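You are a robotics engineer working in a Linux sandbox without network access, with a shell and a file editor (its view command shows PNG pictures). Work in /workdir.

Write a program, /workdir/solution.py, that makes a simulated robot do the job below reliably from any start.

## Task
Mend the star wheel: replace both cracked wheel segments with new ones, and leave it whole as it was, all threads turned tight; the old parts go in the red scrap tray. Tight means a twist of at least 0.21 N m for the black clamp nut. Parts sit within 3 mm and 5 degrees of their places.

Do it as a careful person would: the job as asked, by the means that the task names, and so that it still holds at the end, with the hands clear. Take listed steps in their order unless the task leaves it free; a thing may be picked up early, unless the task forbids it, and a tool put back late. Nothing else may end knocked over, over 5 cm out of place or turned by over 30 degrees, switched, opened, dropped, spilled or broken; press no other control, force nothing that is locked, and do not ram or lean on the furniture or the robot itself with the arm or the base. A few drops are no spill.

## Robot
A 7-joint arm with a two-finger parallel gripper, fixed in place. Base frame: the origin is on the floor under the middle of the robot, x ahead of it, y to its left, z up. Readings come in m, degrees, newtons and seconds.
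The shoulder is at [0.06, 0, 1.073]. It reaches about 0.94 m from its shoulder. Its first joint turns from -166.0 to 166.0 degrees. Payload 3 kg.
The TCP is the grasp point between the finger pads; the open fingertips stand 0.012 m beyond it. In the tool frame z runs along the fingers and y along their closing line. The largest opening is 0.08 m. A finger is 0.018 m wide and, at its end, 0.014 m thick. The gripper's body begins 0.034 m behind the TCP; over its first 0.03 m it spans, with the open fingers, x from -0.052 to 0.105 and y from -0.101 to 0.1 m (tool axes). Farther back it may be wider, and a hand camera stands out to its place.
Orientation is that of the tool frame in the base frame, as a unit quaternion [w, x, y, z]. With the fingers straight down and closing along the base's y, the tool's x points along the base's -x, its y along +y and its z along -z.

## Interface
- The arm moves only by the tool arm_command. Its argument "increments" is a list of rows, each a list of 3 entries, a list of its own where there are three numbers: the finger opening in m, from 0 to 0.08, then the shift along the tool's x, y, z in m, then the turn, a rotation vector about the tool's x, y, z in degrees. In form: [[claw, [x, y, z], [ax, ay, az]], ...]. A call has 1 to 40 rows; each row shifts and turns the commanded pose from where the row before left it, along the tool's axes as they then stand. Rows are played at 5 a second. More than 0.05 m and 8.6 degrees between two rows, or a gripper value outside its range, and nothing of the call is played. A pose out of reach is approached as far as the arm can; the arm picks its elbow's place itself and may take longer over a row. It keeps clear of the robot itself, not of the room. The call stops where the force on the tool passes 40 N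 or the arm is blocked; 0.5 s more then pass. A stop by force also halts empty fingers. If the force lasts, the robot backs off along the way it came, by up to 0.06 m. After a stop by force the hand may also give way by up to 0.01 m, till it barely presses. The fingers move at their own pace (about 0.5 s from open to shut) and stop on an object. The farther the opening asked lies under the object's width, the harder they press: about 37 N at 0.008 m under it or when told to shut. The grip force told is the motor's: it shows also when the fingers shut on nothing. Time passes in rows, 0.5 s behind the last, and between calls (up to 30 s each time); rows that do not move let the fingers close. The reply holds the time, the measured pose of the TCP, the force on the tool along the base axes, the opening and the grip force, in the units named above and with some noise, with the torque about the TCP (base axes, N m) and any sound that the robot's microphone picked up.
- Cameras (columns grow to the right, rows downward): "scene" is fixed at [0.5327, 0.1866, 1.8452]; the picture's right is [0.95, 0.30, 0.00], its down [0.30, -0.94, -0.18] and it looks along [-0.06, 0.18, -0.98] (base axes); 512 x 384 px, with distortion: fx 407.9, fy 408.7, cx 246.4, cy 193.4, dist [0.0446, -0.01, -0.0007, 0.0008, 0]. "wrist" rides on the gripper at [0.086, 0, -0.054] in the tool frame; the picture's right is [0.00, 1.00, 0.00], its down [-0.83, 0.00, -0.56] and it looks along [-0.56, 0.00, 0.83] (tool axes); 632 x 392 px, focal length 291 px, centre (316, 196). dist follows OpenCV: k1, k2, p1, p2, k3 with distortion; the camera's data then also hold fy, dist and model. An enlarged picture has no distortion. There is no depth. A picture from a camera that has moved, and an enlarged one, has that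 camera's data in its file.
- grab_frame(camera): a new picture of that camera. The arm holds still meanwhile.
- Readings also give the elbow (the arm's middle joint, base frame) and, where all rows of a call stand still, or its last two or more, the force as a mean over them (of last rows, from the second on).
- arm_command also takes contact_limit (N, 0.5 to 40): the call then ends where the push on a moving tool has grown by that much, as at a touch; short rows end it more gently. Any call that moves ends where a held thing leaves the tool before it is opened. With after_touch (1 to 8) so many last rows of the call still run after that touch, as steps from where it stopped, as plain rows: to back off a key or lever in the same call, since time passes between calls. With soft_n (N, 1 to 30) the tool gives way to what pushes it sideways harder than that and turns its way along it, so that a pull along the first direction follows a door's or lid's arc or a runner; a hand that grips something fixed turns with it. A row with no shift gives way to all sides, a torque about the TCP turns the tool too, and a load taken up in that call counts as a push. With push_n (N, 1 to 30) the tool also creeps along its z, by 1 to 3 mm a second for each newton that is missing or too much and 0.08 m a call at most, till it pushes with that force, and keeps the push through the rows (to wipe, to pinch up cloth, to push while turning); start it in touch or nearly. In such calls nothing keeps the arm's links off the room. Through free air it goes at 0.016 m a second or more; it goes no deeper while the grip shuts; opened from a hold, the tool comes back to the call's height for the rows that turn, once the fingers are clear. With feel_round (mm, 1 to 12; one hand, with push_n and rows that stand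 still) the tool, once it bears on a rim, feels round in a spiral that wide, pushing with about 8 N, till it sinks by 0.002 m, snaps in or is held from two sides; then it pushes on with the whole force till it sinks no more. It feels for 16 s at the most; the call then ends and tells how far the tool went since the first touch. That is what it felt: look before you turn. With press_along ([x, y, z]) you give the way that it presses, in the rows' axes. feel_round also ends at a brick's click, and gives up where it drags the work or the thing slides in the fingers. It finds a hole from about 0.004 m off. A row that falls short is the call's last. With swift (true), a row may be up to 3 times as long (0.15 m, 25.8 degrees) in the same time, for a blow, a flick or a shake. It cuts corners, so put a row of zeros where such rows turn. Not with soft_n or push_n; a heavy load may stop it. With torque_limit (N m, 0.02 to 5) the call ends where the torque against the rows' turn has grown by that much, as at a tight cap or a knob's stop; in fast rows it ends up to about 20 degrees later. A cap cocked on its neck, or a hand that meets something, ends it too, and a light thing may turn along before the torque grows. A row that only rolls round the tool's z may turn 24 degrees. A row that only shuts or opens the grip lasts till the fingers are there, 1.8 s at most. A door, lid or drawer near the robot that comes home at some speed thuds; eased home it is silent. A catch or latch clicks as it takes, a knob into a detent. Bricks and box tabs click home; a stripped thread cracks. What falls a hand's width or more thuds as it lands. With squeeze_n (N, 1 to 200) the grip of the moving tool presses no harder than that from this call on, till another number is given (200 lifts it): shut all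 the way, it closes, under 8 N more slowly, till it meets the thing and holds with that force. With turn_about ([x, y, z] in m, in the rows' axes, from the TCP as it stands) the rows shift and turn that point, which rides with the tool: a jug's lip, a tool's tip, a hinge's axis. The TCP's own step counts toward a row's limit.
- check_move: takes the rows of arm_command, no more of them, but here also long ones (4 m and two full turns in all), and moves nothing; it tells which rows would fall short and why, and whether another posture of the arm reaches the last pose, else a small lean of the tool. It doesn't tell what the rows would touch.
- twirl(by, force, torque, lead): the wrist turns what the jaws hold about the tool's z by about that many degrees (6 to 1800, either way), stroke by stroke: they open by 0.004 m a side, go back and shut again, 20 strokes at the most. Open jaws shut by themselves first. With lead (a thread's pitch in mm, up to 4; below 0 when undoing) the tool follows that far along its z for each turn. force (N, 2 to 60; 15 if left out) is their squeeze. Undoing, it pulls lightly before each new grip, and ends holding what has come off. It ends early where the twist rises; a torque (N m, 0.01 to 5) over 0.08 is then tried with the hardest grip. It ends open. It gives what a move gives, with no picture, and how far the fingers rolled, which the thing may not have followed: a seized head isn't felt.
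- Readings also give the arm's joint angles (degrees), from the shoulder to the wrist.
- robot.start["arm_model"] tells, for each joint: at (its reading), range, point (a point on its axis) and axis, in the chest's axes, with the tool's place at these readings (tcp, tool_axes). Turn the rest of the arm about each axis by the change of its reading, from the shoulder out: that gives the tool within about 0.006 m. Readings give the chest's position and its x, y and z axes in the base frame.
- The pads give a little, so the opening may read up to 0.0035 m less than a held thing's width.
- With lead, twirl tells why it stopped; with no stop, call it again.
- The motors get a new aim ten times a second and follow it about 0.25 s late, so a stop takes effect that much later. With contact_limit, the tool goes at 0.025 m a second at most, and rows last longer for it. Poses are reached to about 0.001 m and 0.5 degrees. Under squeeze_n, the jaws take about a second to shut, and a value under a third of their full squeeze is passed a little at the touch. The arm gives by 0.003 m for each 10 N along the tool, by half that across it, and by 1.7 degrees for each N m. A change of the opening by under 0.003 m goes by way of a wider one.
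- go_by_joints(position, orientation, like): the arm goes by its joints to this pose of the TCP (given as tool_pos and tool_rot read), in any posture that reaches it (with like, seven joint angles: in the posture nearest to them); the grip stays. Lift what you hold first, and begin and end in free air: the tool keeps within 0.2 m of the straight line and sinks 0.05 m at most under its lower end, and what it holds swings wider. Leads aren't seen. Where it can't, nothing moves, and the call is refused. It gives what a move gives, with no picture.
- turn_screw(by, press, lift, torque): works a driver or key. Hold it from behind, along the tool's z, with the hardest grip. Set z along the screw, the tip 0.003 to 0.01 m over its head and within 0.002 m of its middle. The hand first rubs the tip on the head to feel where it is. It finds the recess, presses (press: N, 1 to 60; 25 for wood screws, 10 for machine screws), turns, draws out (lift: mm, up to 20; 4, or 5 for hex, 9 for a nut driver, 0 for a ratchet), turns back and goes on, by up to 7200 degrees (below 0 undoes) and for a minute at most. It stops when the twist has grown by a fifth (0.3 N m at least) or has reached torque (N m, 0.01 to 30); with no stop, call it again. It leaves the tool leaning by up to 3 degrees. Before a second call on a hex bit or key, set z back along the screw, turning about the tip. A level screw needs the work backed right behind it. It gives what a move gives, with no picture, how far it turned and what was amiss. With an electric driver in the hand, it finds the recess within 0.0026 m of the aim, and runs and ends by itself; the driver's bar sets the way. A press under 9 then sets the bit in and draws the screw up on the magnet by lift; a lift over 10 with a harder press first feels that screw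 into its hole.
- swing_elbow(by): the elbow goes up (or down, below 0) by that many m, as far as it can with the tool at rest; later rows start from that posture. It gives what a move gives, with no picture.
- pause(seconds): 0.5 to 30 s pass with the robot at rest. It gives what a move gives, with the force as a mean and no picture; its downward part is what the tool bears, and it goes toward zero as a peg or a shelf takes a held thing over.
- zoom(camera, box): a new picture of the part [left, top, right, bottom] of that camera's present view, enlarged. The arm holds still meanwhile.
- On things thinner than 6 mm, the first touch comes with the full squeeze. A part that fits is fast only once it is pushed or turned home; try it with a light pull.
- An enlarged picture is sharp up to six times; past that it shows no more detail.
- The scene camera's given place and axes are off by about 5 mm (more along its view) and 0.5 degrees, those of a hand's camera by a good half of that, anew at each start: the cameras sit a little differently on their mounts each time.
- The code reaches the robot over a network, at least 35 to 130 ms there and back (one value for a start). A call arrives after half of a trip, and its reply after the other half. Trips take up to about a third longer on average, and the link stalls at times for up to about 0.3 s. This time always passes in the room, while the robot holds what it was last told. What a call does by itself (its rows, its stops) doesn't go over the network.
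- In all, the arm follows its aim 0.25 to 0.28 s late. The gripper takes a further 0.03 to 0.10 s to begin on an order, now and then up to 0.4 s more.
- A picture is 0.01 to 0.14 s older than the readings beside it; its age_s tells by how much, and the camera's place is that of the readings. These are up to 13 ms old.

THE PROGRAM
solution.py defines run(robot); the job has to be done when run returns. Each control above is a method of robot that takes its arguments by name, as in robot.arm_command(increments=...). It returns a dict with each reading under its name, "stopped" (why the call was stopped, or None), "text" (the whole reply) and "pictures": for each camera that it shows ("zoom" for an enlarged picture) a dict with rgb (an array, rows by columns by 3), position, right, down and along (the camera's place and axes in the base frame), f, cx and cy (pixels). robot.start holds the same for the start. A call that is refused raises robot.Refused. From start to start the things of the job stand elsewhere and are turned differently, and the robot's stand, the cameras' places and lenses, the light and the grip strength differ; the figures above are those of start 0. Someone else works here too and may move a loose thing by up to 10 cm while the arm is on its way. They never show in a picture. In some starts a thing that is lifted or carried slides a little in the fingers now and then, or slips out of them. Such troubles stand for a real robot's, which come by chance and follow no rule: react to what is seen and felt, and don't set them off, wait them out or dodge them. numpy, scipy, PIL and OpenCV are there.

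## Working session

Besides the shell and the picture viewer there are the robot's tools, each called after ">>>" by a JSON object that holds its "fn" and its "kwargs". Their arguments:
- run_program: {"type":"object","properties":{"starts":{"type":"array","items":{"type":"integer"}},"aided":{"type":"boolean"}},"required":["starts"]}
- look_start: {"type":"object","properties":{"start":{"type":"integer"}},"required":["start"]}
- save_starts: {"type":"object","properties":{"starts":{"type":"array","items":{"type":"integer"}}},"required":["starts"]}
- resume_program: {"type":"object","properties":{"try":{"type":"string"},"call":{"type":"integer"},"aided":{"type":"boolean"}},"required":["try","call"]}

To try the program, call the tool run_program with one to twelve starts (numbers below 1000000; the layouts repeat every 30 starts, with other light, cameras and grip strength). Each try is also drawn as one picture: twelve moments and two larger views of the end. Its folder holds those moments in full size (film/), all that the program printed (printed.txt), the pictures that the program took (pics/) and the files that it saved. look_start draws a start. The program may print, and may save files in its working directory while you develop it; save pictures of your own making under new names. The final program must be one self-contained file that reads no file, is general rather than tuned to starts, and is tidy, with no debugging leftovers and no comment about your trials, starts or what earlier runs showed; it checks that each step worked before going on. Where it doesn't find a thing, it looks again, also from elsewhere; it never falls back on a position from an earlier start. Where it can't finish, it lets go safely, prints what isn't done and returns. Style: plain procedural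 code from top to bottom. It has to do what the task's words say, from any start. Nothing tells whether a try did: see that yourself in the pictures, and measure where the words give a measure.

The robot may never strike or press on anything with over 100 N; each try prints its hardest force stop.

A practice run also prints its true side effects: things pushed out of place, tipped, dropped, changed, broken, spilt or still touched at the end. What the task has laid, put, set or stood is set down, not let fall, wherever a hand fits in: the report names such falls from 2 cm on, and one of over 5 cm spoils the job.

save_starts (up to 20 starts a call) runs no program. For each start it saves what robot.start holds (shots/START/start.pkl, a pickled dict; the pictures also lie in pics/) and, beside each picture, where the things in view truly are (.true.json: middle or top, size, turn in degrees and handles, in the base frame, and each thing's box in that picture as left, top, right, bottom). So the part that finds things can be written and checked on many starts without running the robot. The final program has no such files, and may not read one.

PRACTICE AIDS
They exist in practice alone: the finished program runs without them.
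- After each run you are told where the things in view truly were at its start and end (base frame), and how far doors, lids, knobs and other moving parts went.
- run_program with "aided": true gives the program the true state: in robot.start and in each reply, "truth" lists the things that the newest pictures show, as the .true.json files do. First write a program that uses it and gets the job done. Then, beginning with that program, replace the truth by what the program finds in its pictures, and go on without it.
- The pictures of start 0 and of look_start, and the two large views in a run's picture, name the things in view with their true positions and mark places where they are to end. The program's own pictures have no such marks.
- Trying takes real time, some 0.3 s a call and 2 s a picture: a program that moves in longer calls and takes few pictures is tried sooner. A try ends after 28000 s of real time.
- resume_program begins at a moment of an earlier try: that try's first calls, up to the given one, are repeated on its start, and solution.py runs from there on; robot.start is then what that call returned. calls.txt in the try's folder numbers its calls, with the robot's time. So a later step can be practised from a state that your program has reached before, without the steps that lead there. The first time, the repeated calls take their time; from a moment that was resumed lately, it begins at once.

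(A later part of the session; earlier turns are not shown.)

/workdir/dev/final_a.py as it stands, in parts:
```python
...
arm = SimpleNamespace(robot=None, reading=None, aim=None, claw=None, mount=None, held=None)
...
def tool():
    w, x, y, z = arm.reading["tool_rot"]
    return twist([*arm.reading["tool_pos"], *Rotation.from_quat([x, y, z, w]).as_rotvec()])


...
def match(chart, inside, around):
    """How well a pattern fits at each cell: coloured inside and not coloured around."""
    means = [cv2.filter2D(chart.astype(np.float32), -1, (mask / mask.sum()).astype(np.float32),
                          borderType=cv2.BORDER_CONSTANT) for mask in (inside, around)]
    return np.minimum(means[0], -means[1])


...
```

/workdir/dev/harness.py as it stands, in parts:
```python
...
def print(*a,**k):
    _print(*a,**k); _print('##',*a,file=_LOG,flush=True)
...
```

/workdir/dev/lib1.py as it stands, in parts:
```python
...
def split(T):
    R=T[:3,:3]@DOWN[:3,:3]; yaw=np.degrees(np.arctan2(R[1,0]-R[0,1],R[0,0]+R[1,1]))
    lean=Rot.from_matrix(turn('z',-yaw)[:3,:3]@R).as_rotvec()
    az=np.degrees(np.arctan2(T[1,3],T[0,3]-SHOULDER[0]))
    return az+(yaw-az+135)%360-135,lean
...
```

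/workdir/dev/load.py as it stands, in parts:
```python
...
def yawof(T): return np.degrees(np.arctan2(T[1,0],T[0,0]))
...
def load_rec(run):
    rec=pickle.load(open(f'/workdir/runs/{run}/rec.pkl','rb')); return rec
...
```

>>> {"fn": "run_program", "kwargs": {"starts": [13,23,24,3,6,10], "aided": true}}

```text
start 13: the program ran to its end; ended at 1569 s after 881 calls; force stops 0; side effects: none; picture: runs/045_start13/film.png
truly, at the start (base frame, m): blue wheel segment middle [0.523, 0.523, 0.81], turned -45.0 degrees; blue wheel segment middle [0.427, 0.675, 0.748], turned -82.0 degrees; blue wheel segment middle [0.133, 0.644, 0.748], turned 157.0 degrees; blue wheel segment middle [0.523, 0.403, 0.81], turned -135.0 degrees; round clamp plate middle [0.463, 0.463, 0.846], turned -45.0 degrees; black clamp nut middle [0.494, 0.494, 0.836], turned -45.0 degrees; black clamp nut middle [0.421, 0.475, 0.836], turned -45.0 degrees; black clamp nut middle [0.475, 0.421, 0.836], turned -45.0 degrees; cracked wheel segment middle [0.403, 0.523, 0.81], turned 45.0 degrees; cracked wheel segment middle [0.403, 0.403, 0.81], turned 135.0 degrees; red scrap tray top [0.675, 0.251, 0.744], turned -45.0 degrees
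truly, at the end (base frame, m): blue wheel segment middle [0.523, 0.523, 0.81], turned -45.0 degrees; blue wheel segment middle [0.403, 0.404, 0.81], turned 135.0 degrees; blue wheel segment middle [0.403, 0.523, 0.81], turned 45.0 degrees; blue wheel segment middle [0.523, 0.403, 0.81], turned -135.0 degrees; round clamp plate middle [0.463, 0.464, 0.846], turned -45.0 degrees; black clamp nut middle [0.494, 0.494, 0.836], turned -25.0 degrees; black clamp nut middle [0.421, 0.475, 0.836], turned -39.0 degrees; black clamp nut middle [0.475, 0.421, 0.836], turned -42.0 degrees; cracked wheel segment middle [0.641, 0.283, 0.752], turned 45.0 degrees; cracked wheel segment middle [0.713, 0.217, 0.752], turned -134.0 degrees; red scrap tray top [0.675, 0.251, 0.744], turned -45.0 degrees; red scrap tray middle [0.675, 0.251, 0.757], turned -45.0 degrees; leaflet middle [0.746, 0.659, 0.873], turned -49.0 degrees
Looking for the new segment.
PROOF twist,hand deg [(0.01, 12.0), (0.2, 12.0), (0.0, 12.0)] nut turned [-2. -5.  0.]
The wheel is mended, its nuts are tight and the cracked segments lie in the tray.

start 23: the program ran to its end; ended at 1647 s after 918 calls; force stops 0; side effects: none; picture: runs/045_start23/film.png
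truly, at the start (base frame, m): blue wheel segment middle [0.452, 0.452, 0.81], turned -45.0 degrees; blue wheel segment middle [0.31, 0.779, 0.748], turned 79.0 degrees; blue wheel segment middle [0.164, 0.49, 0.748], turned -153.0 degrees; blue wheel segment middle [0.452, 0.333, 0.81], turned -135.0 degrees; round clamp plate middle [0.392, 0.393, 0.846], turned -45.0 degrees; black clamp nut middle [0.423, 0.424, 0.836], turned -45.0 degrees; black clamp nut middle [0.35, 0.404, 0.836], turned -45.0 degrees; black clamp nut middle [0.404, 0.35, 0.836], turned -45.0 degrees; cracked wheel segment middle [0.333, 0.452, 0.81], turned 45.0 degrees; cracked wheel segment middle [0.333, 0.333, 0.81], turned 135.0 degrees; red scrap tray top [0.605, 0.18, 0.744], turned -45.0 degrees
truly, at the end (base frame, m): blue wheel segment middle [0.452, 0.452, 0.81], turned -45.0 degrees; blue wheel segment middle [0.332, 0.452, 0.81], turned 45.0 degrees; blue wheel segment middle [0.333, 0.332, 0.81], turned 136.0 degrees; blue wheel segment middle [0.452, 0.333, 0.81], turned -135.0 degrees; round clamp plate middle [0.392, 0.393, 0.846], turned -45.0 degrees; black clamp nut middle [0.423, 0.424, 0.836], turned -33.0 degrees; black clamp nut middle [0.35, 0.404, 0.836], turned -34.0 degrees; black clamp nut middle [0.404, 0.35, 0.836], turned -37.0 degrees; cracked wheel segment middle [0.572, 0.216, 0.752], turned 45.0 degrees; cracked wheel segment middle [0.639, 0.146, 0.752], turned -136.0 degrees; red scrap tray top [0.605, 0.18, 0.744], turned -45.0 degrees; leaflet middle [0.638, 0.591, 0.873], turned -58.0 degrees; red scrap tray middle [0.605, 0.18, 0.757], turned -45.0 degrees
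PROOF twist,hand deg [(0.26, 6.0), (0.27, 6.5), (0.3, 10.0)] nut turned [-1. -5. -2.]
The wheel is mended, its nuts are tight and the cracked segments lie in the tray.

start 24: the program ran to its end; ended at 1561 s after 884 calls; force stops 0; side effects: none; picture: runs/045_start24/film.png
truly, at the start (base frame, m): blue wheel segment middle [0.64, -0.1, 0.81], turned -90.0 degrees; blue wheel segment middle [0.689, 0.298, 0.748], turned 13.0 degrees; blue wheel segment middle [0.555, 0.127, 0.748], turned 173.0 degrees; blue wheel segment middle [0.555, -0.185, 0.81], turned 180.0 degrees; round clamp plate middle [0.555, -0.1, 0.846], turned -90.0 degrees; black clamp nut middle [0.599, -0.1, 0.836], turned -90.0 degrees; black clamp nut middle [0.533, -0.062, 0.836], turned -90.0 degrees; black clamp nut middle [0.533, -0.138, 0.836], turned -90.0 degrees; cracked wheel segment middle [0.555, -0.015, 0.81], turned 0.0 degrees; cracked wheel segment middle [0.47, -0.1, 0.81], turned 90.0 degrees; red scrap tray top [0.555, -0.4, 0.744], turned -90.0 degrees
truly, at the end (base frame, m): blue wheel segment middle [0.639, -0.1, 0.81], turned -90.0 degrees; blue wheel segment middle [0.555, -0.015, 0.81], turned 0.0 degrees; blue wheel segment middle [0.47, -0.1, 0.81], turned 90.0 degrees; blue wheel segment middle [0.555, -0.185, 0.81], turned -180.0 degrees; round clamp plate middle [0.555, -0.101, 0.846], turned -90.0 degrees; black clamp nut middle [0.599, -0.1, 0.836], turned -77.0 degrees; black clamp nut middle [0.533, -0.062, 0.836], turned -80.0 degrees; black clamp nut middle [0.533, -0.138, 0.836], turned -84.0 degrees; cracked wheel segment middle [0.556, -0.355, 0.752], turned 0.0 degrees; cracked wheel segment middle [0.557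, -0.452, 0.752], turned 180.0 degrees; red scrap tray top [0.555, -0.4, 0.744], turned -90.0 degrees; leaflet middle [0.841, -0.03, 0.873], turned -97.0 degrees; red scrap tray middle [0.555, -0.4, 0.757], turned -90.0 degrees
PROOF twist,hand deg [(0.28, 5.0), (0.27, 9.0), (0.2, 12.0)] nut turned [-2. -4. -5.]
The wheel is mended, its nuts are tight and the cracked segments lie in the tray.

start 3: the program ran to its end; ended at 1566 s after 906 calls; force stops 0; side effects: none; picture: runs/045_start3/film.png
truly, at the start (base frame, m): blue wheel segment middle [0.664, 0.452, 0.81], turned -45.0 degrees; blue wheel segment middle [0.454, 0.601, 0.748], turned 132.0 degrees; blue wheel segment middle [0.289, 0.555, 0.748], turned -67.0 degrees; blue wheel segment middle [0.664, 0.333, 0.81], turned -135.0 degrees; round clamp plate middle [0.605, 0.392, 0.846], turned -45.0 degrees; black clamp nut middle [0.636, 0.424, 0.836], turned -45.0 degrees; black clamp nut middle [0.562, 0.404, 0.836], turned -45.0 degrees; black clamp nut middle [0.616, 0.35, 0.836], turned -45.0 degrees; cracked wheel segment middle [0.545, 0.452, 0.81], turned 45.0 degrees; cracked wheel segment middle [0.545, 0.333, 0.81], turned 135.0 degrees; red scrap tray top [0.817, 0.18, 0.744], turned -45.0 degrees
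truly, at the end (base frame, m): blue wheel segment middle [0.664, 0.452, 0.81], turned -45.0 degrees; blue wheel segment middle [0.545, 0.333, 0.81], turned 135.0 degrees; blue wheel segment middle [0.545, 0.452, 0.81], turned 45.0 degrees; blue wheel segment middle [0.664, 0.333, 0.81], turned -135.0 degrees; round clamp plate middle [0.604, 0.393, 0.846], turned -45.0 degrees; black clamp nut middle [0.636, 0.424, 0.836], turned -39.0 degrees; black clamp nut middle [0.562, 0.404, 0.836], turned -33.0 degrees; black clamp nut middle [0.616, 0.35, 0.836], turned -42.0 degrees; cracked wheel segment middle [0.783, 0.214, 0.752], turned 45.0 degrees; cracked wheel segment middle [0.854, 0.145, 0.752], turned -135.0 degrees; red scrap tray top [0.817, 0.18, 0.744], turned -45.0 degrees; leaflet middle [0.807, 0.641, 0.873], turned -43.0 degrees; red scrap tray middle [0.817, 0.18, 0.757], turned -45.0 degrees
PROOF twist,hand deg [(0.17, 12.0), (0.27, 9.0), (0.05, 12.0)] nut turned [-3. -5.  0.]
The wheel is mended, its nuts are tight and the cracked segments lie in the tray.

start 6: the program ran to its end; ended at 1701 s after 926 calls; force stops 0; side effects: none; picture: runs/045_start6/film.png
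truly, at the start (base frame, m): blue wheel segment middle [0.64, -0.05, 0.81], turned -90.0 degrees; blue wheel segment middle [0.581, 0.167, 0.748], turned -92.0 degrees; blue wheel segment middle [0.433, 0.242, 0.748], turned 122.0 degrees; blue wheel segment middle [0.555, -0.135, 0.81], turned 180.0 degrees; round clamp plate middle [0.555, -0.05, 0.846], turned -90.0 degrees; black clamp nut middle [0.599, -0.05, 0.836], turned -90.0 degrees; black clamp nut middle [0.533, -0.012, 0.836], turned -90.0 degrees; black clamp nut middle [0.533, -0.088, 0.836], turned -90.0 degrees; cracked wheel segment middle [0.555, 0.035, 0.81], turned 0.0 degrees; cracked wheel segment middle [0.47, -0.05, 0.81], turned 90.0 degrees; red scrap tray top [0.555, -0.35, 0.744], turned -90.0 degrees
truly, at the end (base frame, m): blue wheel segment middle [0.639, -0.05, 0.81], turned -90.0 degrees; blue wheel segment middle [0.47, -0.05, 0.81], turned 90.0 degrees; blue wheel segment middle [0.555, 0.035, 0.81], turned 0.0 degrees; blue wheel segment middle [0.555, -0.135, 0.81], turned 180.0 degrees; round clamp plate middle [0.555, -0.05, 0.846], turned -90.0 degrees; black clamp nut middle [0.599, -0.05, 0.836], turned -80.0 degrees; black clamp nut middle [0.533, -0.012, 0.836], turned -69.0 degrees; black clamp nut middle [0.533, -0.088, 0.836], turned -83.0 degrees; cracked wheel segment middle [0.558, -0.304, 0.752], turned 0.0 degrees; cracked wheel segment middle [0.556, -0.402, 0.752], turned -180.0 degrees; red scrap tray top [0.555, -0.35, 0.744], turned -90.0 degrees; leaflet middle [0.819, -0.047, 0.873], turned -96.0 degrees; red scrap tray middle [0.555, -0.35, 0.757], turned -90.0 degrees
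The new segment slipped out.
PROOF twist,hand deg [(0.32, 8.0), (0.02, 12.0), (0.26, 11.5)] nut turned [-2. -2. -4.]
The wheel is mended, its nuts are tight and the cracked segments lie in the tray.

start 10: the program ran to its end; ended at 1626 s after 903 calls; force stops 1, the hardest at 40 N; side effects: none; picture: runs/045_start10/film.png
truly, at the start (base frame, m): blue wheel segment middle [0.488, 0.488, 0.81], turned -45.0 degrees; blue wheel segment middle [0.205, 0.684, 0.748], turned -73.0 degrees; blue wheel segment middle [0.075, 0.569, 0.748], turned 115.0 degrees; blue wheel segment middle [0.488, 0.368, 0.81], turned -135.0 degrees; round clamp plate middle [0.428, 0.428, 0.846], turned -45.0 degrees; black clamp nut middle [0.459, 0.459, 0.836], turned -45.0 degrees; black clamp nut middle [0.385, 0.439, 0.836], turned -45.0 degrees; black clamp nut middle [0.439, 0.385, 0.836], turned -45.0 degrees; cracked wheel segment middle [0.368, 0.488, 0.81], turned 45.0 degrees; cracked wheel segment middle [0.368, 0.368, 0.81], turned 135.0 degrees; red scrap tray top [0.64, 0.216, 0.744], turned -45.0 degrees
truly, at the end (base frame, m): blue wheel segment middle [0.488, 0.488, 0.81], turned -45.0 degrees; blue wheel segment middle [0.367, 0.368, 0.81], turned 135.0 degrees; blue wheel segment middle [0.368, 0.487, 0.81], turned 45.0 degrees; blue wheel segment middle [0.488, 0.368, 0.81], turned -135.0 degrees; round clamp plate middle [0.428, 0.428, 0.846], turned -45.0 degrees; black clamp nut middle [0.459, 0.459, 0.836], turned -38.0 degrees; black clamp nut middle [0.385, 0.439, 0.836], turned -35.0 degrees; black clamp nut middle [0.439, 0.385, 0.836], turned -40.0 degrees; cracked wheel segment middle [0.609, 0.249, 0.752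], turned 45.0 degrees; cracked wheel segment middle [0.676, 0.176, 0.752], turned -135.0 degrees; red scrap tray top [0.64, 0.216, 0.744], turned -45.0 degrees; red scrap tray middle [0.64, 0.216, 0.757], turned -45.0 degrees; leaflet middle [0.6, 0.717, 0.873], turned -48.0 degrees
Looking for the plate.
PROOF twist,hand deg [(0.2, 12.0), (0.26, 7.5), (0.15, 12.0)] nut turned [-7. -4. -2.]
The wheel is mended, its nuts are tight and the cracked segments lie in the tray.
```

```bash
cd /workdir; cp dev/final_a.py solution.py; cat > /tmp/a.py <<'E'
exec(open('/workdir/dev/load.py').read())
import re
for s in (13,10,3):
    rec=load_rec(f'045_start{s}')
    L=[l for l in open(f'/workdir/runs/045_start{s}/log.txt').read().split('\n') if re.match(r'\d+ ',l)]
    cur=[]
    for l in L:
        n=int(l.split()[0]); who=l.split()[1]
        if '_mend0' in who or who.count('mend')>1: continue
        if 'reach_nut/grip' in who and cur: print(s,' '.join(cur)); print(); cur=[]
        if who.endswith('mend') or '<listcomp>' in who:
            r=rec[n][2]; arm.reading=r
            cur.append(f"{yawof(tool()):.1f}:{r['ft_torque'][2]:.2f}")
    print(s,' '.join(cur)); print()
print(rec[n-8][2]['text'])
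E
python3 /tmp/a.py
```

```text
13 -135.0:-0.02 -135.0:0.02 -135.0:0.01 -135.0:0.01 -135.0:0.00 -135.0:-0.01 -135.0:0.17 -135.3:0.30 -135.7:0.04 -135.7:-0.04 -135.7:0.18 -135.7:0.27 -135.8:0.17 -135.8:-0.01 -136.0:0.14 -136.3:0.14 -136.9:0.35 -137.1:0.14 -137.2:-0.01 -137.2:0.08 -137.2:0.13 -137.2:0.27 -137.2:0.19 -137.4:0.20 -137.9:0.26 -138.1:-0.03 -138.2:0.00 -138.2:0.31 -138.2:0.38 -138.2:0.35 -138.2:0.35 -138.3:0.04 -138.9:0.17 -139.4:0.38 -139.7:0.17 -139.8:-0.02 -139.8:-0.11 -139.8:0.30 -139.8:0.18 -139.8:0.33 -140.0:-0.01 -140.6:0.27 -140.8:0.16 -140.8:0.03 -140.8:-0.10 -140.8:0.38 -140.8:-0.04 -140.8:-0.05 -141.1:0.20 -141.7:0.45 -141.9:-0.08 -141.9:0.33 -141.9:0.30 -141.9:-0.13 -141.9:0.20 -141.9:0.24 -142.2:0.32 -142.3:0.12 -142.3:0.06 -142.4:-0.07 -142.4:0.26 -142.4:-0.06 -142.4:-0.10 -142.6:-0.05 -143.2:0.24 -143.7:0.16 -144.0:0.25 -144.6:0.31 -144.8:0.21 -144.8:0.22 -144.8:0.27 -144.8:0.27 -144.8:0.05 -144.8:0.07 -145.1:0.07 -145.4:0.31 -145.6:-0.09 -145.7:-0.09 -145.7:-0.09 -145.7:0.24 -145.8:0.08 -145.8:0.04 -146.0:-0.06 -146.6:-0.02

13 -15.2:0.02 -15.2:0.00 -15.2:0.01 -15.2:0.03 -15.2:-0.03 -15.2:0.02 -15.6:-0.10 -16.3:-0.11 -16.6:-0.03 -17.1:-0.10 -17.5:0.02 -18.1:0.04 -18.4:0.02 -18.8:0.24 -19.3:0.19 -19.6:0.16 -20.2:0.23 -20.7:0.26 -20.8:0.05 -20.8:0.12 -20.8:0.23 -20.8:0.05 -20.8:0.05 -20.8:0.21 -21.0:0.12 -21.4:0.19 -21.9:0.21 -22.4:0.26 -22.6:0.17 -22.6:0.11 -22.6:0.18 -22.6:0.21 -22.6:0.25 -22.6:0.15 -23.0:0.25 -23.4:0.39 -23.7:0.31 -23.7:0.27 -23.7:0.12 -23.7:0.23 -23.7:0.24 -23.7:0.19 -24.2:0.30 -24.2:0.29 -24.4:0.29 -24.4:0.17 -24.4:0.20 -24.4:0.28 -24.4:0.21 -24.5:0.19 -25.0:0.41 -25.1:0.22 -25.1:0.15 -25.1:0.26 -25.1:0.14 -25.1:0.16 -25.1:0.24 -25.5:0.30 -25.7:0.30 -25.8:0.15 -25.8:0.27 -25.8:0.20 -25.8:0.19 -25.8:0.14 -25.9:0.19 -26.3:0.25

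13 -75.3:0.03 -75.3:0.01 -75.3:-0.01 -75.3:-0.02 -75.3:-0.02 -75.3:0.01 -75.5:-0.10 -75.8:0.08 -76.4:0.07 -76.8:0.00 -77.3:0.13 -77.8:0.08 -78.2:0.14 -78.7:0.02 -79.3:0.06 -79.8:0.19 -80.5:0.02 -81.0:-0.07 -81.7:-0.06 -82.3:-0.01 -82.7:-0.14 -83.4:-0.09 -83.5:-0.10 -84.2:-0.07 -84.5:0.06 -85.1:-0.03 -85.4:0.14 -85.8:0.15 -86.2:0.14 -86.9:0.20

10 -135.0:0.01 -135.0:-0.01 -135.0:0.01 -135.0:0.00 -135.0:0.03 -135.0:0.00 -135.3:0.24 -135.6:0.00 -136.1:0.15 -136.4:0.28 -136.6:0.29 -136.7:-0.09 -136.7:0.19 -136.8:0.23 -136.8:0.03 -136.8:-0.15 -137.0:0.29 -137.0:-0.04 -137.1:0.22 -137.1:-0.04 -137.1:0.23 -137.1:0.13 -137.1:0.19 -137.4:0.23 -137.9:0.28 -138.1:0.20 -138.2:-0.02 -138.2:0.18 -138.2:0.36 -138.2:0.17 -138.2:0.21 -138.3:0.06 -138.8:0.17 -139.1:0.24 -139.8:0.25 -140.2:0.43 -140.4:0.25 -140.5:0.34 -140.5:0.05 -140.5:0.07 -140.5:0.04 -140.5:0.38 -140.8:0.17 -141.3:0.44 -141.5:0.16 -141.6:0.05 -141.6:0.08 -141.6:0.39 -141.6:0.05 -141.6:0.16 -141.9:0.26 -142.1:0.11 -142.2:0.42 -142.2:0.33 -142.2:0.41 -142.2:0.02 -142.2:0.29 -142.3:0.18 -142.7:0.43 -142.9:0.40 -143.0:0.39 -143.0:0.36 -143.0:0.21 -143.0:0.05 -143.0:0.16 -143.3:0.20 -143.8:0.25 -144.1:0.54 -144.4:0.10 -144.4:0.11 -144.4:0.21 -144.4:0.23 -144.4:0.26 -144.4:0.09 -144.6:0.42 -144.8:0.12 -144.8:0.32 -144.9:0.35 -144.9:0.29 -144.9:0.25 -144.9:0.06 -145.2:0.48 -145.4:0.38 -145.4:0.11 -145.4:0.21 -145.4:0.19 -145.4:0.27 -145.4:0.09 -145.8:0.24 -146.2:0.18

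10 -15.1:0.01 -15.1:0.01 -15.1:0.00 -15.1:0.00 -15.1:0.02 -15.1:-0.01 -15.4:0.12 -15.7:0.08 -16.1:0.22 -16.7:0.32 -16.9:0.21 -17.0:0.07 -17.0:0.05 -17.0:0.04 -17.0:0.05 -17.0:0.02 -17.2:0.23 -17.4:0.22 -17.9:0.37 -18.2:0.32 -18.2:0.17 -18.2:0.08 -18.2:0.07 -18.2:0.08 -18.2:0.06 -18.6:0.29 -18.8:0.18 -18.8:0.21 -18.8:0.26 -18.8:0.27 -18.8:0.13 -18.8:0.24 -18.9:0.28 -18.9:0.13 -19.0:0.27 -19.1:0.10 -19.1:0.14 -19.1:0.17 -19.1:0.14 -19.5:0.34 -19.7:0.27 -19.8:0.12 -19.8:0.22 -19.8:0.21 -19.8:0.15 -19.8:0.25 -19.9:0.21 -20.3:0.27 -20.5:0.31 -20.5:0.13 -20.6:0.30 -20.6:0.13 -20.6:0.27 -20.6:0.11 -20.9:0.45 -21.1:0.29 -21.2:0.18 -21.2:0.22 -21.2:0.18 -21.2:0.23 -21.2:0.25 -21.5:0.41 -21.7:0.30 -21.8:0.21 -21.8:0.20 -21.8:0.27 -21.8:0.23 -21.8:0.25 -22.0:0.41 -22.3:0.32 -22.3:0.29 -22.3:0.24 -22.3:0.28 -22.3:0.26 -22.4:0.22

10 -75.0:-0.01 -75.0:-0.01 -75.0:0.01 -75.0:0.06 -75.0:0.02 -75.0:-0.01 -75.2:-0.11 -75.6:0.08 -76.1:-0.03 -76.6:-0.04 -77.1:0.01 -77.7:-0.01 -78.3:-0.02 -79.0:-0.07 -79.6:-0.10 -79.9:0.03 -80.5:0.10 -80.9:0.12 -81.3:0.05 -81.7:0.12 -82.1:0.10 -82.5:0.09 -83.0:0.16 -83.4:0.29 -83.5:0.15 -83.7:0.02 -83.7:-0.06 -83.7:0.02 -83.7:0.01 -83.7:0.03 -83.9:0.27 -84.0:0.11 -84.1:0.15 -84.1:0.07 -84.1:0.06 -84.1:-0.05 -84.1:-0.05 -84.3:0.19 -84.9:0.38 -85.1:0.28 -85.1:-0.05 -85.2:0.24 -85.2:0.22 -85.2:0.09 -85.2:0.18 -85.4:0.03 -86.0:0.21 -86.2:0.20

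3 -134.8:0.02 -134.8:0.02 -134.8:0.02 -134.8:0.01 -134.8:-0.02 -134.8:-0.03 -135.3:-0.10 -135.8:-0.04 -136.2:-0.06 -136.7:0.06 -137.3:0.16 -137.8:0.03 -138.4:-0.08 -139.0:-0.20 -139.1:0.02 -139.5:0.19 -139.9:0.16 -140.4:-0.06 -140.8:0.28 -141.0:0.30 -141.1:-0.23 -141.1:0.09 -141.1:-0.22 -141.2:0.21 -141.1:-0.28 -141.4:0.38 -141.5:-0.04 -141.6:0.20 -141.6:0.23 -141.6:-0.28 -141.6:0.18 -141.6:0.13 -141.8:-0.14 -142.6:0.05 -142.8:0.48 -143.0:0.14 -143.0:-0.13 -143.0:-0.22 -143.2:0.05 -143.2:0.34 -143.0:0.09 -143.2:-0.04 -143.6:0.08 -144.3:0.27 -144.4:0.22 -144.4:0.40 -144.4:-0.06 -144.4:-0.08 -144.4:0.05 -144.4:0.17 -144.8:0.40 -145.0:0.39 -145.1:-0.11 -145.1:0.02 -145.1:0.37 -145.1:0.05 -145.1:0.01 -145.3:0.46 -145.4:0.42 -145.4:0.38 -145.4:0.40 -145.4:0.07 -145.4:-0.02 -145.4:-0.14 -145.9:0.55 -146.1:0.49 -146.2:0.10 -146.2:-0.12 -146.2:0.29 -146.2:0.41 -146.2:-0.12 -146.3:0.05

3 -14.9:-0.01 -14.9:0.00 -14.9:-0.03 -14.9:0.04 -14.9:-0.01 -14.9:-0.02 -14.9:0.27 -14.9:0.21 -15.1:0.15 -15.1:0.25 -15.1:0.18 -15.1:0.05 -15.1:0.18 -15.4:0.31 -15.6:0.19 -15.6:0.22 -15.6:0.18 -15.6:0.16 -15.6:0.21 -15.6:0.17 -15.7:0.22 -16.2:0.31 -16.3:0.16 -16.3:0.27 -16.3:0.27 -16.3:0.15 -16.3:0.31 -16.3:0.22 -16.8:0.39 -17.0:0.22 -17.0:0.14 -17.0:0.16 -17.0:0.27 -17.0:0.25 -17.0:0.17 -17.4:0.36 -17.6:0.24 -17.7:0.20 -17.7:0.28 -17.7:0.16 -17.7:0.30 -17.7:0.14 -17.7:0.26 -17.7:0.15 -17.7:0.13 -17.7:0.19 -17.7:0.16 -17.7:0.12 -17.7:0.33 -18.1:0.22 -18.6:0.27 -18.8:0.29 -18.8:0.29 -18.8:0.25 -18.8:0.14 -18.8:0.19 -18.8:0.25 -19.2:0.41 -19.3:0.17 -19.3:0.26 -19.3:0.15 -19.3:0.20 -19.3:0.12 -19.3:0.21 -19.8:0.34 -20.0:0.15 -20.0:0.26 -20.0:0.26 -20.0:0.16 -20.0:0.28 -20.0:0.28 -20.4:0.32 -20.6:0.25 -20.6:0.30 -20.6:0.16 -20.7:0.25 -20.7:0.20 -20.7:0.13 -20.7:0.26 -20.7:0.17 -20.7:0.28 -20.7:0.14 -20.7:0.28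 -20.7:0.19 -20.7:0.20 -21.1:0.35 -21.3:0.16 -21.3:0.20 -21.3:0.22 -21.3:0.15 -21.3:0.28 -21.3:0.15 -21.7:0.43 -21.9:0.17 -21.9:0.29 -21.9:0.22 -21.9:0.16 -21.9:0.24 -21.9:0.20 -22.4:0.38 -22.5:0.19 -22.6:0.21 -22.6:0.28 -22.6:0.13 -22.6:0.22 -22.6:0.18 -22.7:0.18 -23.1:0.31 -23.3:0.24 -23.3:0.28 -23.3:0.27 -23.3:0.27 -23.3:0.25 -23.3:0.27

3 -74.8:0.01 -74.8:-0.01 -74.8:-0.01 -74.8:0.00 -74.8:0.00 -74.8:0.02 -75.4:0.09 -75.7:0.14 -76.2:0.22 -77.1:0.23 -77.4:0.15 -77.8:0.17 -78.2:-0.01 -78.7:0.18 -79.3:0.01 -79.9:0.06 -80.3:0.04 -80.9:0.03 -81.4:0.07 -81.9:0.08 -82.5:0.01 -83.1:-0.07 -83.7:-0.02 -84.2:-0.04 -84.7:-0.03 -85.0:-0.09 -85.4:-0.04 -85.9:0.00 -86.1:0.21 -86.7:0.30 -86.9:0.24 -87.0:0.11 -87.1:-0.15 -87.1:0.16 -87.1:0.10 -87.1:-0.13

clock: 1555.5
tool_pos: [0.616, 0.3496, 0.8438]
tool_rot: [0.0, 0.725, -0.688, 0.002]
contact_force: [-4.4, -5.2, 1.1]
mean force: [-4.66, -3.94, 1.31]
ft_torque: [-0.03, 0.47, 0.11]
width: 0.0285
grip_force: 30.5
joint angles: [12.2, 38.1, 22.0, 101.9, -20.0, 43.8, -48.4]
elbow: [0.3036, 0.0832, 1.2735]
joints allow a turn about the tool's z of: [210.0, -180.0]
chest position: [-0.0001, -0.0, 1.0729]
chest axes: [[1.0, 0.0, 0.0001], [0.0, 1.0, 0.0001], [-0.0001, -0.0001, 1.0]]
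```

```bash
cd /workdir; grep "tighten/turn_on " runs/045_start13/log.txt | cut -c1-260; ls dev; grep -h "^##" runs/035_start38/log.txt runs/034_start8/log.txt runs/033_start8/log.txt | cut -c1-300 | head -60
```

```text
584 mend/mend/tighten/turn_on 24 {'squeeze_n': 200, 'torque_limit': 0.55} t 1162.7 [0.4931, 0.4935, 0.8428] F [-1.1, 1.5, 0.9] T -0.36 w 0.0284 39 ['stopped in row 20: the torque grew by the amount asked; the commanded pose is now the measured one']
586 mend/mend/tighten/turn_on 24 {'squeeze_n': 200, 'torque_limit': 0.55} t 1168.0 [0.4943, 0.4944, 0.8437] F [0.2, 0.6, 0.7] T -0.18 w 0.0285 39 ['stopped in row 8: the torque grew by the amount asked; the commanded pose is now the measured one']
596 mend/mend/tighten/turn_on 24 {'squeeze_n': 200, 'torque_limit': 0.55} t 1187.5 [0.4201, 0.4749, 0.8439] F [-3.4, -1.0, 1.8] T -0.14 w 0.0286 41 ['stopped in row 13: the torque grew by the amount asked; the commanded pose is now the measured one']
598 mend/mend/tighten/turn_on 24 {'squeeze_n': 200, 'torque_limit': 0.55} t 1191.5 [0.4199, 0.4745, 0.8445] F [-1.8, -1.6, 2.7] T -0.02 w 0.0286 41 ['stopped in row 4: the torque grew by the amount asked; the commanded pose is now the measured one']
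611 mend/mend/tighten/turn_on 24 {'squeeze_n': 200, 'torque_limit': 0.55} t 1211.8 [0.4745, 0.4205, 0.8451] F [-1.9, -0.8, 3.1] T -0.1 w 0.0286 40 ['stopped in row 17: the torque grew by the amount asked; the commanded pose is now the measured one']
613 mend/mend/tighten/turn_on 24 {'squeeze_n': 200, 'torque_limit': 0.55} t 1216.5 [0.4743, 0.421, 0.8432] F [1.8, 2.0, 0.4] T -0.31 w 0.0283 39 ['stopped in row 6: the torque grew by the amount asked; the commanded pose is now the measured one']
622 mend/mend/tighten/turn_on 24 {'squeeze_n': 200, 'torque_limit': 0.55} t 1231.4 [0.4933, 0.493, 0.8432] F [0.3, 0.0, -0.9] T 0.2 w 0.0287 39 ['stopped in row 11: the torque grew by the amount asked; the commanded pose is now the measured one']
624 mend/mend/tighten/turn_on 24 {'squeeze_n': 200, 'torque_limit': 0.55} t 1237.0 [0.494, 0.4939, 0.8437] F [-1.2, 1.6, -0.3] T -0.22 w 0.0284 39 ['stopped in row 11: the torque grew by the amount asked; the commanded pose is now the measured one']
634 mend/mend/tighten/turn_on 24 {'squeeze_n': 200, 'torque_limit': 0.55} t 1252.1 [0.4201, 0.4744, 0.8444] F [-0.9, 0.0, 1.0] T -0.33 w 0.0285 41 ['stopped in row 3: the torque grew by the amount asked; the commanded pose is now the measured one']
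636 mend/mend/tighten/turn_on 24 {'squeeze_n': 200, 'torque_limit': 0.55} t 1255.6 [0.4203, 0.4745, 0.8436] F [-0.9, -1.6, -0.5] T -0.31 w 0.0283 41 ['stopped in row 4: the torque grew by the amount asked; the commanded pose is now the measured one']
644 mend/mend/tighten/turn_on 24 {'squeeze_n': 200, 'torque_limit': 0.55} t 1267.7 [0.4744, 0.4209, 0.8432] F [1.4, 1.6, 0.1] T -0.33 w 0.0285 38 ['stopped in row 6: the torque grew by the amount asked; the commanded pose is now the measured one']
646 mend/mend/tighten/turn_on 24 {'squeeze_n': 200, 'torque_limit': 0.55} t 1272.2 [0.4749, 0.4204, 0.8434] F [-2.2, -1.9, 2.1] T -0.42 w 0.0287 39 ['stopped in row 7: the torque grew by the amount asked; the commanded pose is now the measured one']
build.py
drops.py
e1.py
e2.py
e3.py
e4.py
e5.py
e6.py
ed.py
final_a.py
geo1.py
geo2.py
geo3.py
hand.py
harness.py
lay.py
leaflets.json
lean.py
lf.py
lg.py
lib0.py
lib1.py
load.py
loc.py
m.png
m.py
mont.py
mont0.png
mont1.png
mont2.png
proof.py
q.py
rect.py
shares.py
src_bak_023
src_bak_024
src_bak_032
src_bak_036
src_bak_040
st17.pkl
st22.pkl
st5.pkl
st7.pkl
t1.py
t10.py
t11.py
t12.py
t13.py
t14.py
t15.py
t16.py
t17.py
t2.py
t3.py
t4.py
t5.py
t6.py
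t7.py
t8.py
t9.py
tq.py
tr.py
twist.py
twist2.py
twist3.py
w9.pkl
x1.py
x_survey.py
## The cracked segment slipped out.
## Looking for the cracked segment.
## The cracked segment slipped out.
## Looking for the new segment.
## nut 0 left at -33 degrees short of that at each limit [(0.21, 25), (0.3, 17), (0.4, 14)] back at -34
## nut 120 left at -31 degrees short of that at each limit [(0.21, 20), (0.3, 14), (0.4, 12)] back at -35
## nut 240 left at -35 degrees short of that at each limit [(0.21, 25), (0.3, 20), (0.4, 13)] back at -35
## The wheel is mended, its nuts are tight and the cracked segments lie in the tray.
## slow [(0.06, -42, 12, -0.06, True), (0.1, -48, 19, -0.03, True), (0.15, -52, 22, -0.06, True), (0.21, -55, 25, -0.1, True), (0.3, -60, 30, -0.05, True), (0.4, -66, 37, 0.01, True), (0.55, -75, 46, -0.06, True)]
## twirl 0.1 -30 -48 -23 ['fingers rolled: 11.0', 'strokes: 2', 'stopped: the twist at the wrist rose to the torque asked for']
## twirl 0.21 -31 -56 -12 ['fingers rolled: 21.0', 'strokes: 2', 'stopped: the twist at the wrist rose to the torque asked for']
## twirl 0.3 -30 -62 -30 ['fingers rolled: 37.0', 'strokes: 2', 'stopped: the twist at the wrist rose to the torque asked for']
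## twirl 0.4 -31 -70 -20 ['fingers rolled: 30.0', 'strokes: 2', 'stopped: the twist at the wrist rose to the torque asked for']
## twirl 0.6 -30 -84 -3 ['fingers rolled: 66.0', 'strokes: 2', 'stopped: the twist at the wrist rose to the torque asked for']
## free [-85, -86, -87, -88, -89, -90, -90, -91]
## slow [(0.06, -48, 18, -0.02, True), (0.1, -53, 23, -0.05, True), (0.15, -57, 27, -0.12, True), (0.21, -61, 30, -0.14, True), (0.3, -68, 38, -0.18, True), (0.4, -73, 44, -0.21, True), (0.55, -79, 51, -0.09, True)]
## twirl 0.1 -30 -52 -20 ['fingers rolled: 22.0', 'strokes: 2', 'stopped: the twist at the wrist rose to the torque asked for']
## twirl 0.21 -30 -63 -8 ['fingers rolled: 21.0', 'strokes: 2', 'stopped: the twist at the wrist rose to the torque asked for']
## twirl 0.3 -30 -69 -23 ['fingers rolled: 31.0', 'strokes: 2', 'stopped: the twist at the wrist rose to the torque asked for']
## twirl 0.4 -30 -75 -15 ['fingers rolled: 66.0', 'strokes: 2', 'stopped: the twist at the wrist rose to the torque asked for']
## twirl 0.6 -30 -91 40 ['fingers rolled: 80.0', 'strokes: 2']
## free [-92, -93, -93, -94, -95, -96, -97, -97]
## Stopped because end. Not done: take off the nuts and the plate; put the cracked segments in the tray; fit the new segments and the plate; put the nuts back and tighten them; check the result.
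## found at 0 -45.0
## undo [(-42.0, -0.02), (-39.0, 0.0), (-36.0, -0.01), (-33.0, 0.02), (-30.0, 0.0), (-27.0, -0.01), (-24.0, 0.01), (-21.0, 0.03), (-18.0, -0.02), (-15.0, -0.03), (-12.0, -0.01), (-9.0, -0.01), (-6.0, -0.0), (-3.0, -0.03), (0.0, -0.03), (3.0, -0.01), (6.0, -0.04), (9.0, -0.01), (12.0, 0.01)]
## redo [(9.0, -0.0), (6.0, 0.03), (2.0, -0.0), (0.0, 0.01), (-3.0, -0.01), (-6.0, 0.0), (-9.0, 0.02), (-13.0, 0.01), (-15.0, 0.01), (-18.0, 0.02), (-22.0, 0.01), (-25.0, 0.01), (-27.0, -0.04), (-29.0, -0.03), (-32.0, 0.0), (-34.0, -0.03), (-37.0, -0.01), (-40.0, 0.0), (-42.0, 0.06), (-45.0, 0.03), 
## twirl 0.21 6.0 -51.0 40 ['fingers rolled: 60.0', 'strokes: 1']
## twirl 0.3 -51.0 -60.0 40 ['fingers rolled: 60.0', 'strokes: 1']
## twirl 0.4 -60.0 -60.0 40 ['fingers rolled: 60.0', 'strokes: 1']
## twirl 0.5 -60.0 -61.0 40 ['fingers rolled: 60.0', 'strokes: 1']
## found at 120 -45.0
## undo [(-42.0, -0.04), (-39.0, -0.04), (-36.0, -0.01), (-33.0, -0.04), (-30.0, -0.01), (-27.0, -0.03), (-24.0, -0.0), (-21.0, -0.01), (-18.0, -0.03), (-15.0, -0.03), (-12.0, -0.02), (-9.0, -0.02), (-6.0, -0.0), (-3.0, 0.0), (0.0, -0.0), (3.0, -0.02), (6.0, -0.01), (9.0, -0.02), (12.0, -0.01)]
## redo [(9.0, 0.02), (6.0, 0.01), (3.0, 0.02), (0.0, 0.01), (-3.0, 0.0), (-7.0, 0.02), (-9.0, -0.01), (-13.0, -0.01), (-16.0, 0.0), (-18.0, 0.02), (-22.0, 0.02), (-25.0, 0.03), (-26.0, -0.02), (-29.0, -0.04), (-32.0, -0.01), (-34.0, -0.02), (-37.0, 0.01), (-40.0, -0.01), (-43.0, 0.03), (-46.0, 0.06
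## twirl 0.21 6.0 -53.0 40 ['fingers rolled: 60.0', 'strokes: 1']
## twirl 0.3 -53.0 -61.0 40 ['fingers rolled: 60.0', 'strokes: 1']
## twirl 0.4 -61.0 -62.0 40 ['fingers rolled: 60.0', 'strokes: 1']
## twirl 0.5 -62.0 -63.0 40 ['fingers rolled: 60.0', 'strokes: 1']
## found at 240 -45.0
## undo [(-42.0, 0.01), (-39.0, 0.0), (-36.0, 0.0), (-33.0, -0.02), (-30.0, -0.01), (-27.0, 0.02), (-24.0, 0.0), (-21.0, -0.01), (-18.0, -0.01), (-15.0, -0.01), (-12.0, -0.0), (-9.0, -0.01), (-6.0, -0.02), (-3.0, -0.01), (0.0, -0.0), (3.0, -0.01), (6.0, -0.03), (9.0, -0.02), (12.0, -0.03)]
## redo [(9.0, 0.03), (6.0, -0.01), (3.0, 0.02), (0.0, 0.01), (-3.0, 0.0), (-6.0, 0.02), (-10.0, 0.02), (-13.0, 0.0), (-16.0, 0.01), (-19.0, 0.01), (-22.0, 0.02), (-24.0, 0.02), (-27.0, -0.01), (-30.0, -0.01), (-32.0, -0.03), (-34.0, -0.03), (-37.0, -0.02), (-40.0, 0.0), (-42.0, 0.04), (-45.0, 0.04)
## twirl 0.21 6.0 -54.0 40 ['fingers rolled: 60.0', 'strokes: 1']
## twirl 0.3 -55.0 -62.0 40 ['fingers rolled: 60.0', 'strokes: 1']
## twirl 0.4 -62.0 -63.0 40 ['fingers rolled: 60.0', 'strokes: 1']
## twirl 0.5 -63.0 -64.0 39 ['fingers rolled: 60.0', 'strokes: 1']
## Stopped because end. Not done: take off the nuts and the plate; put the cracked segments in the tray; fit the new segments and the plate; put the nuts back and tighten them; check the result.
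```

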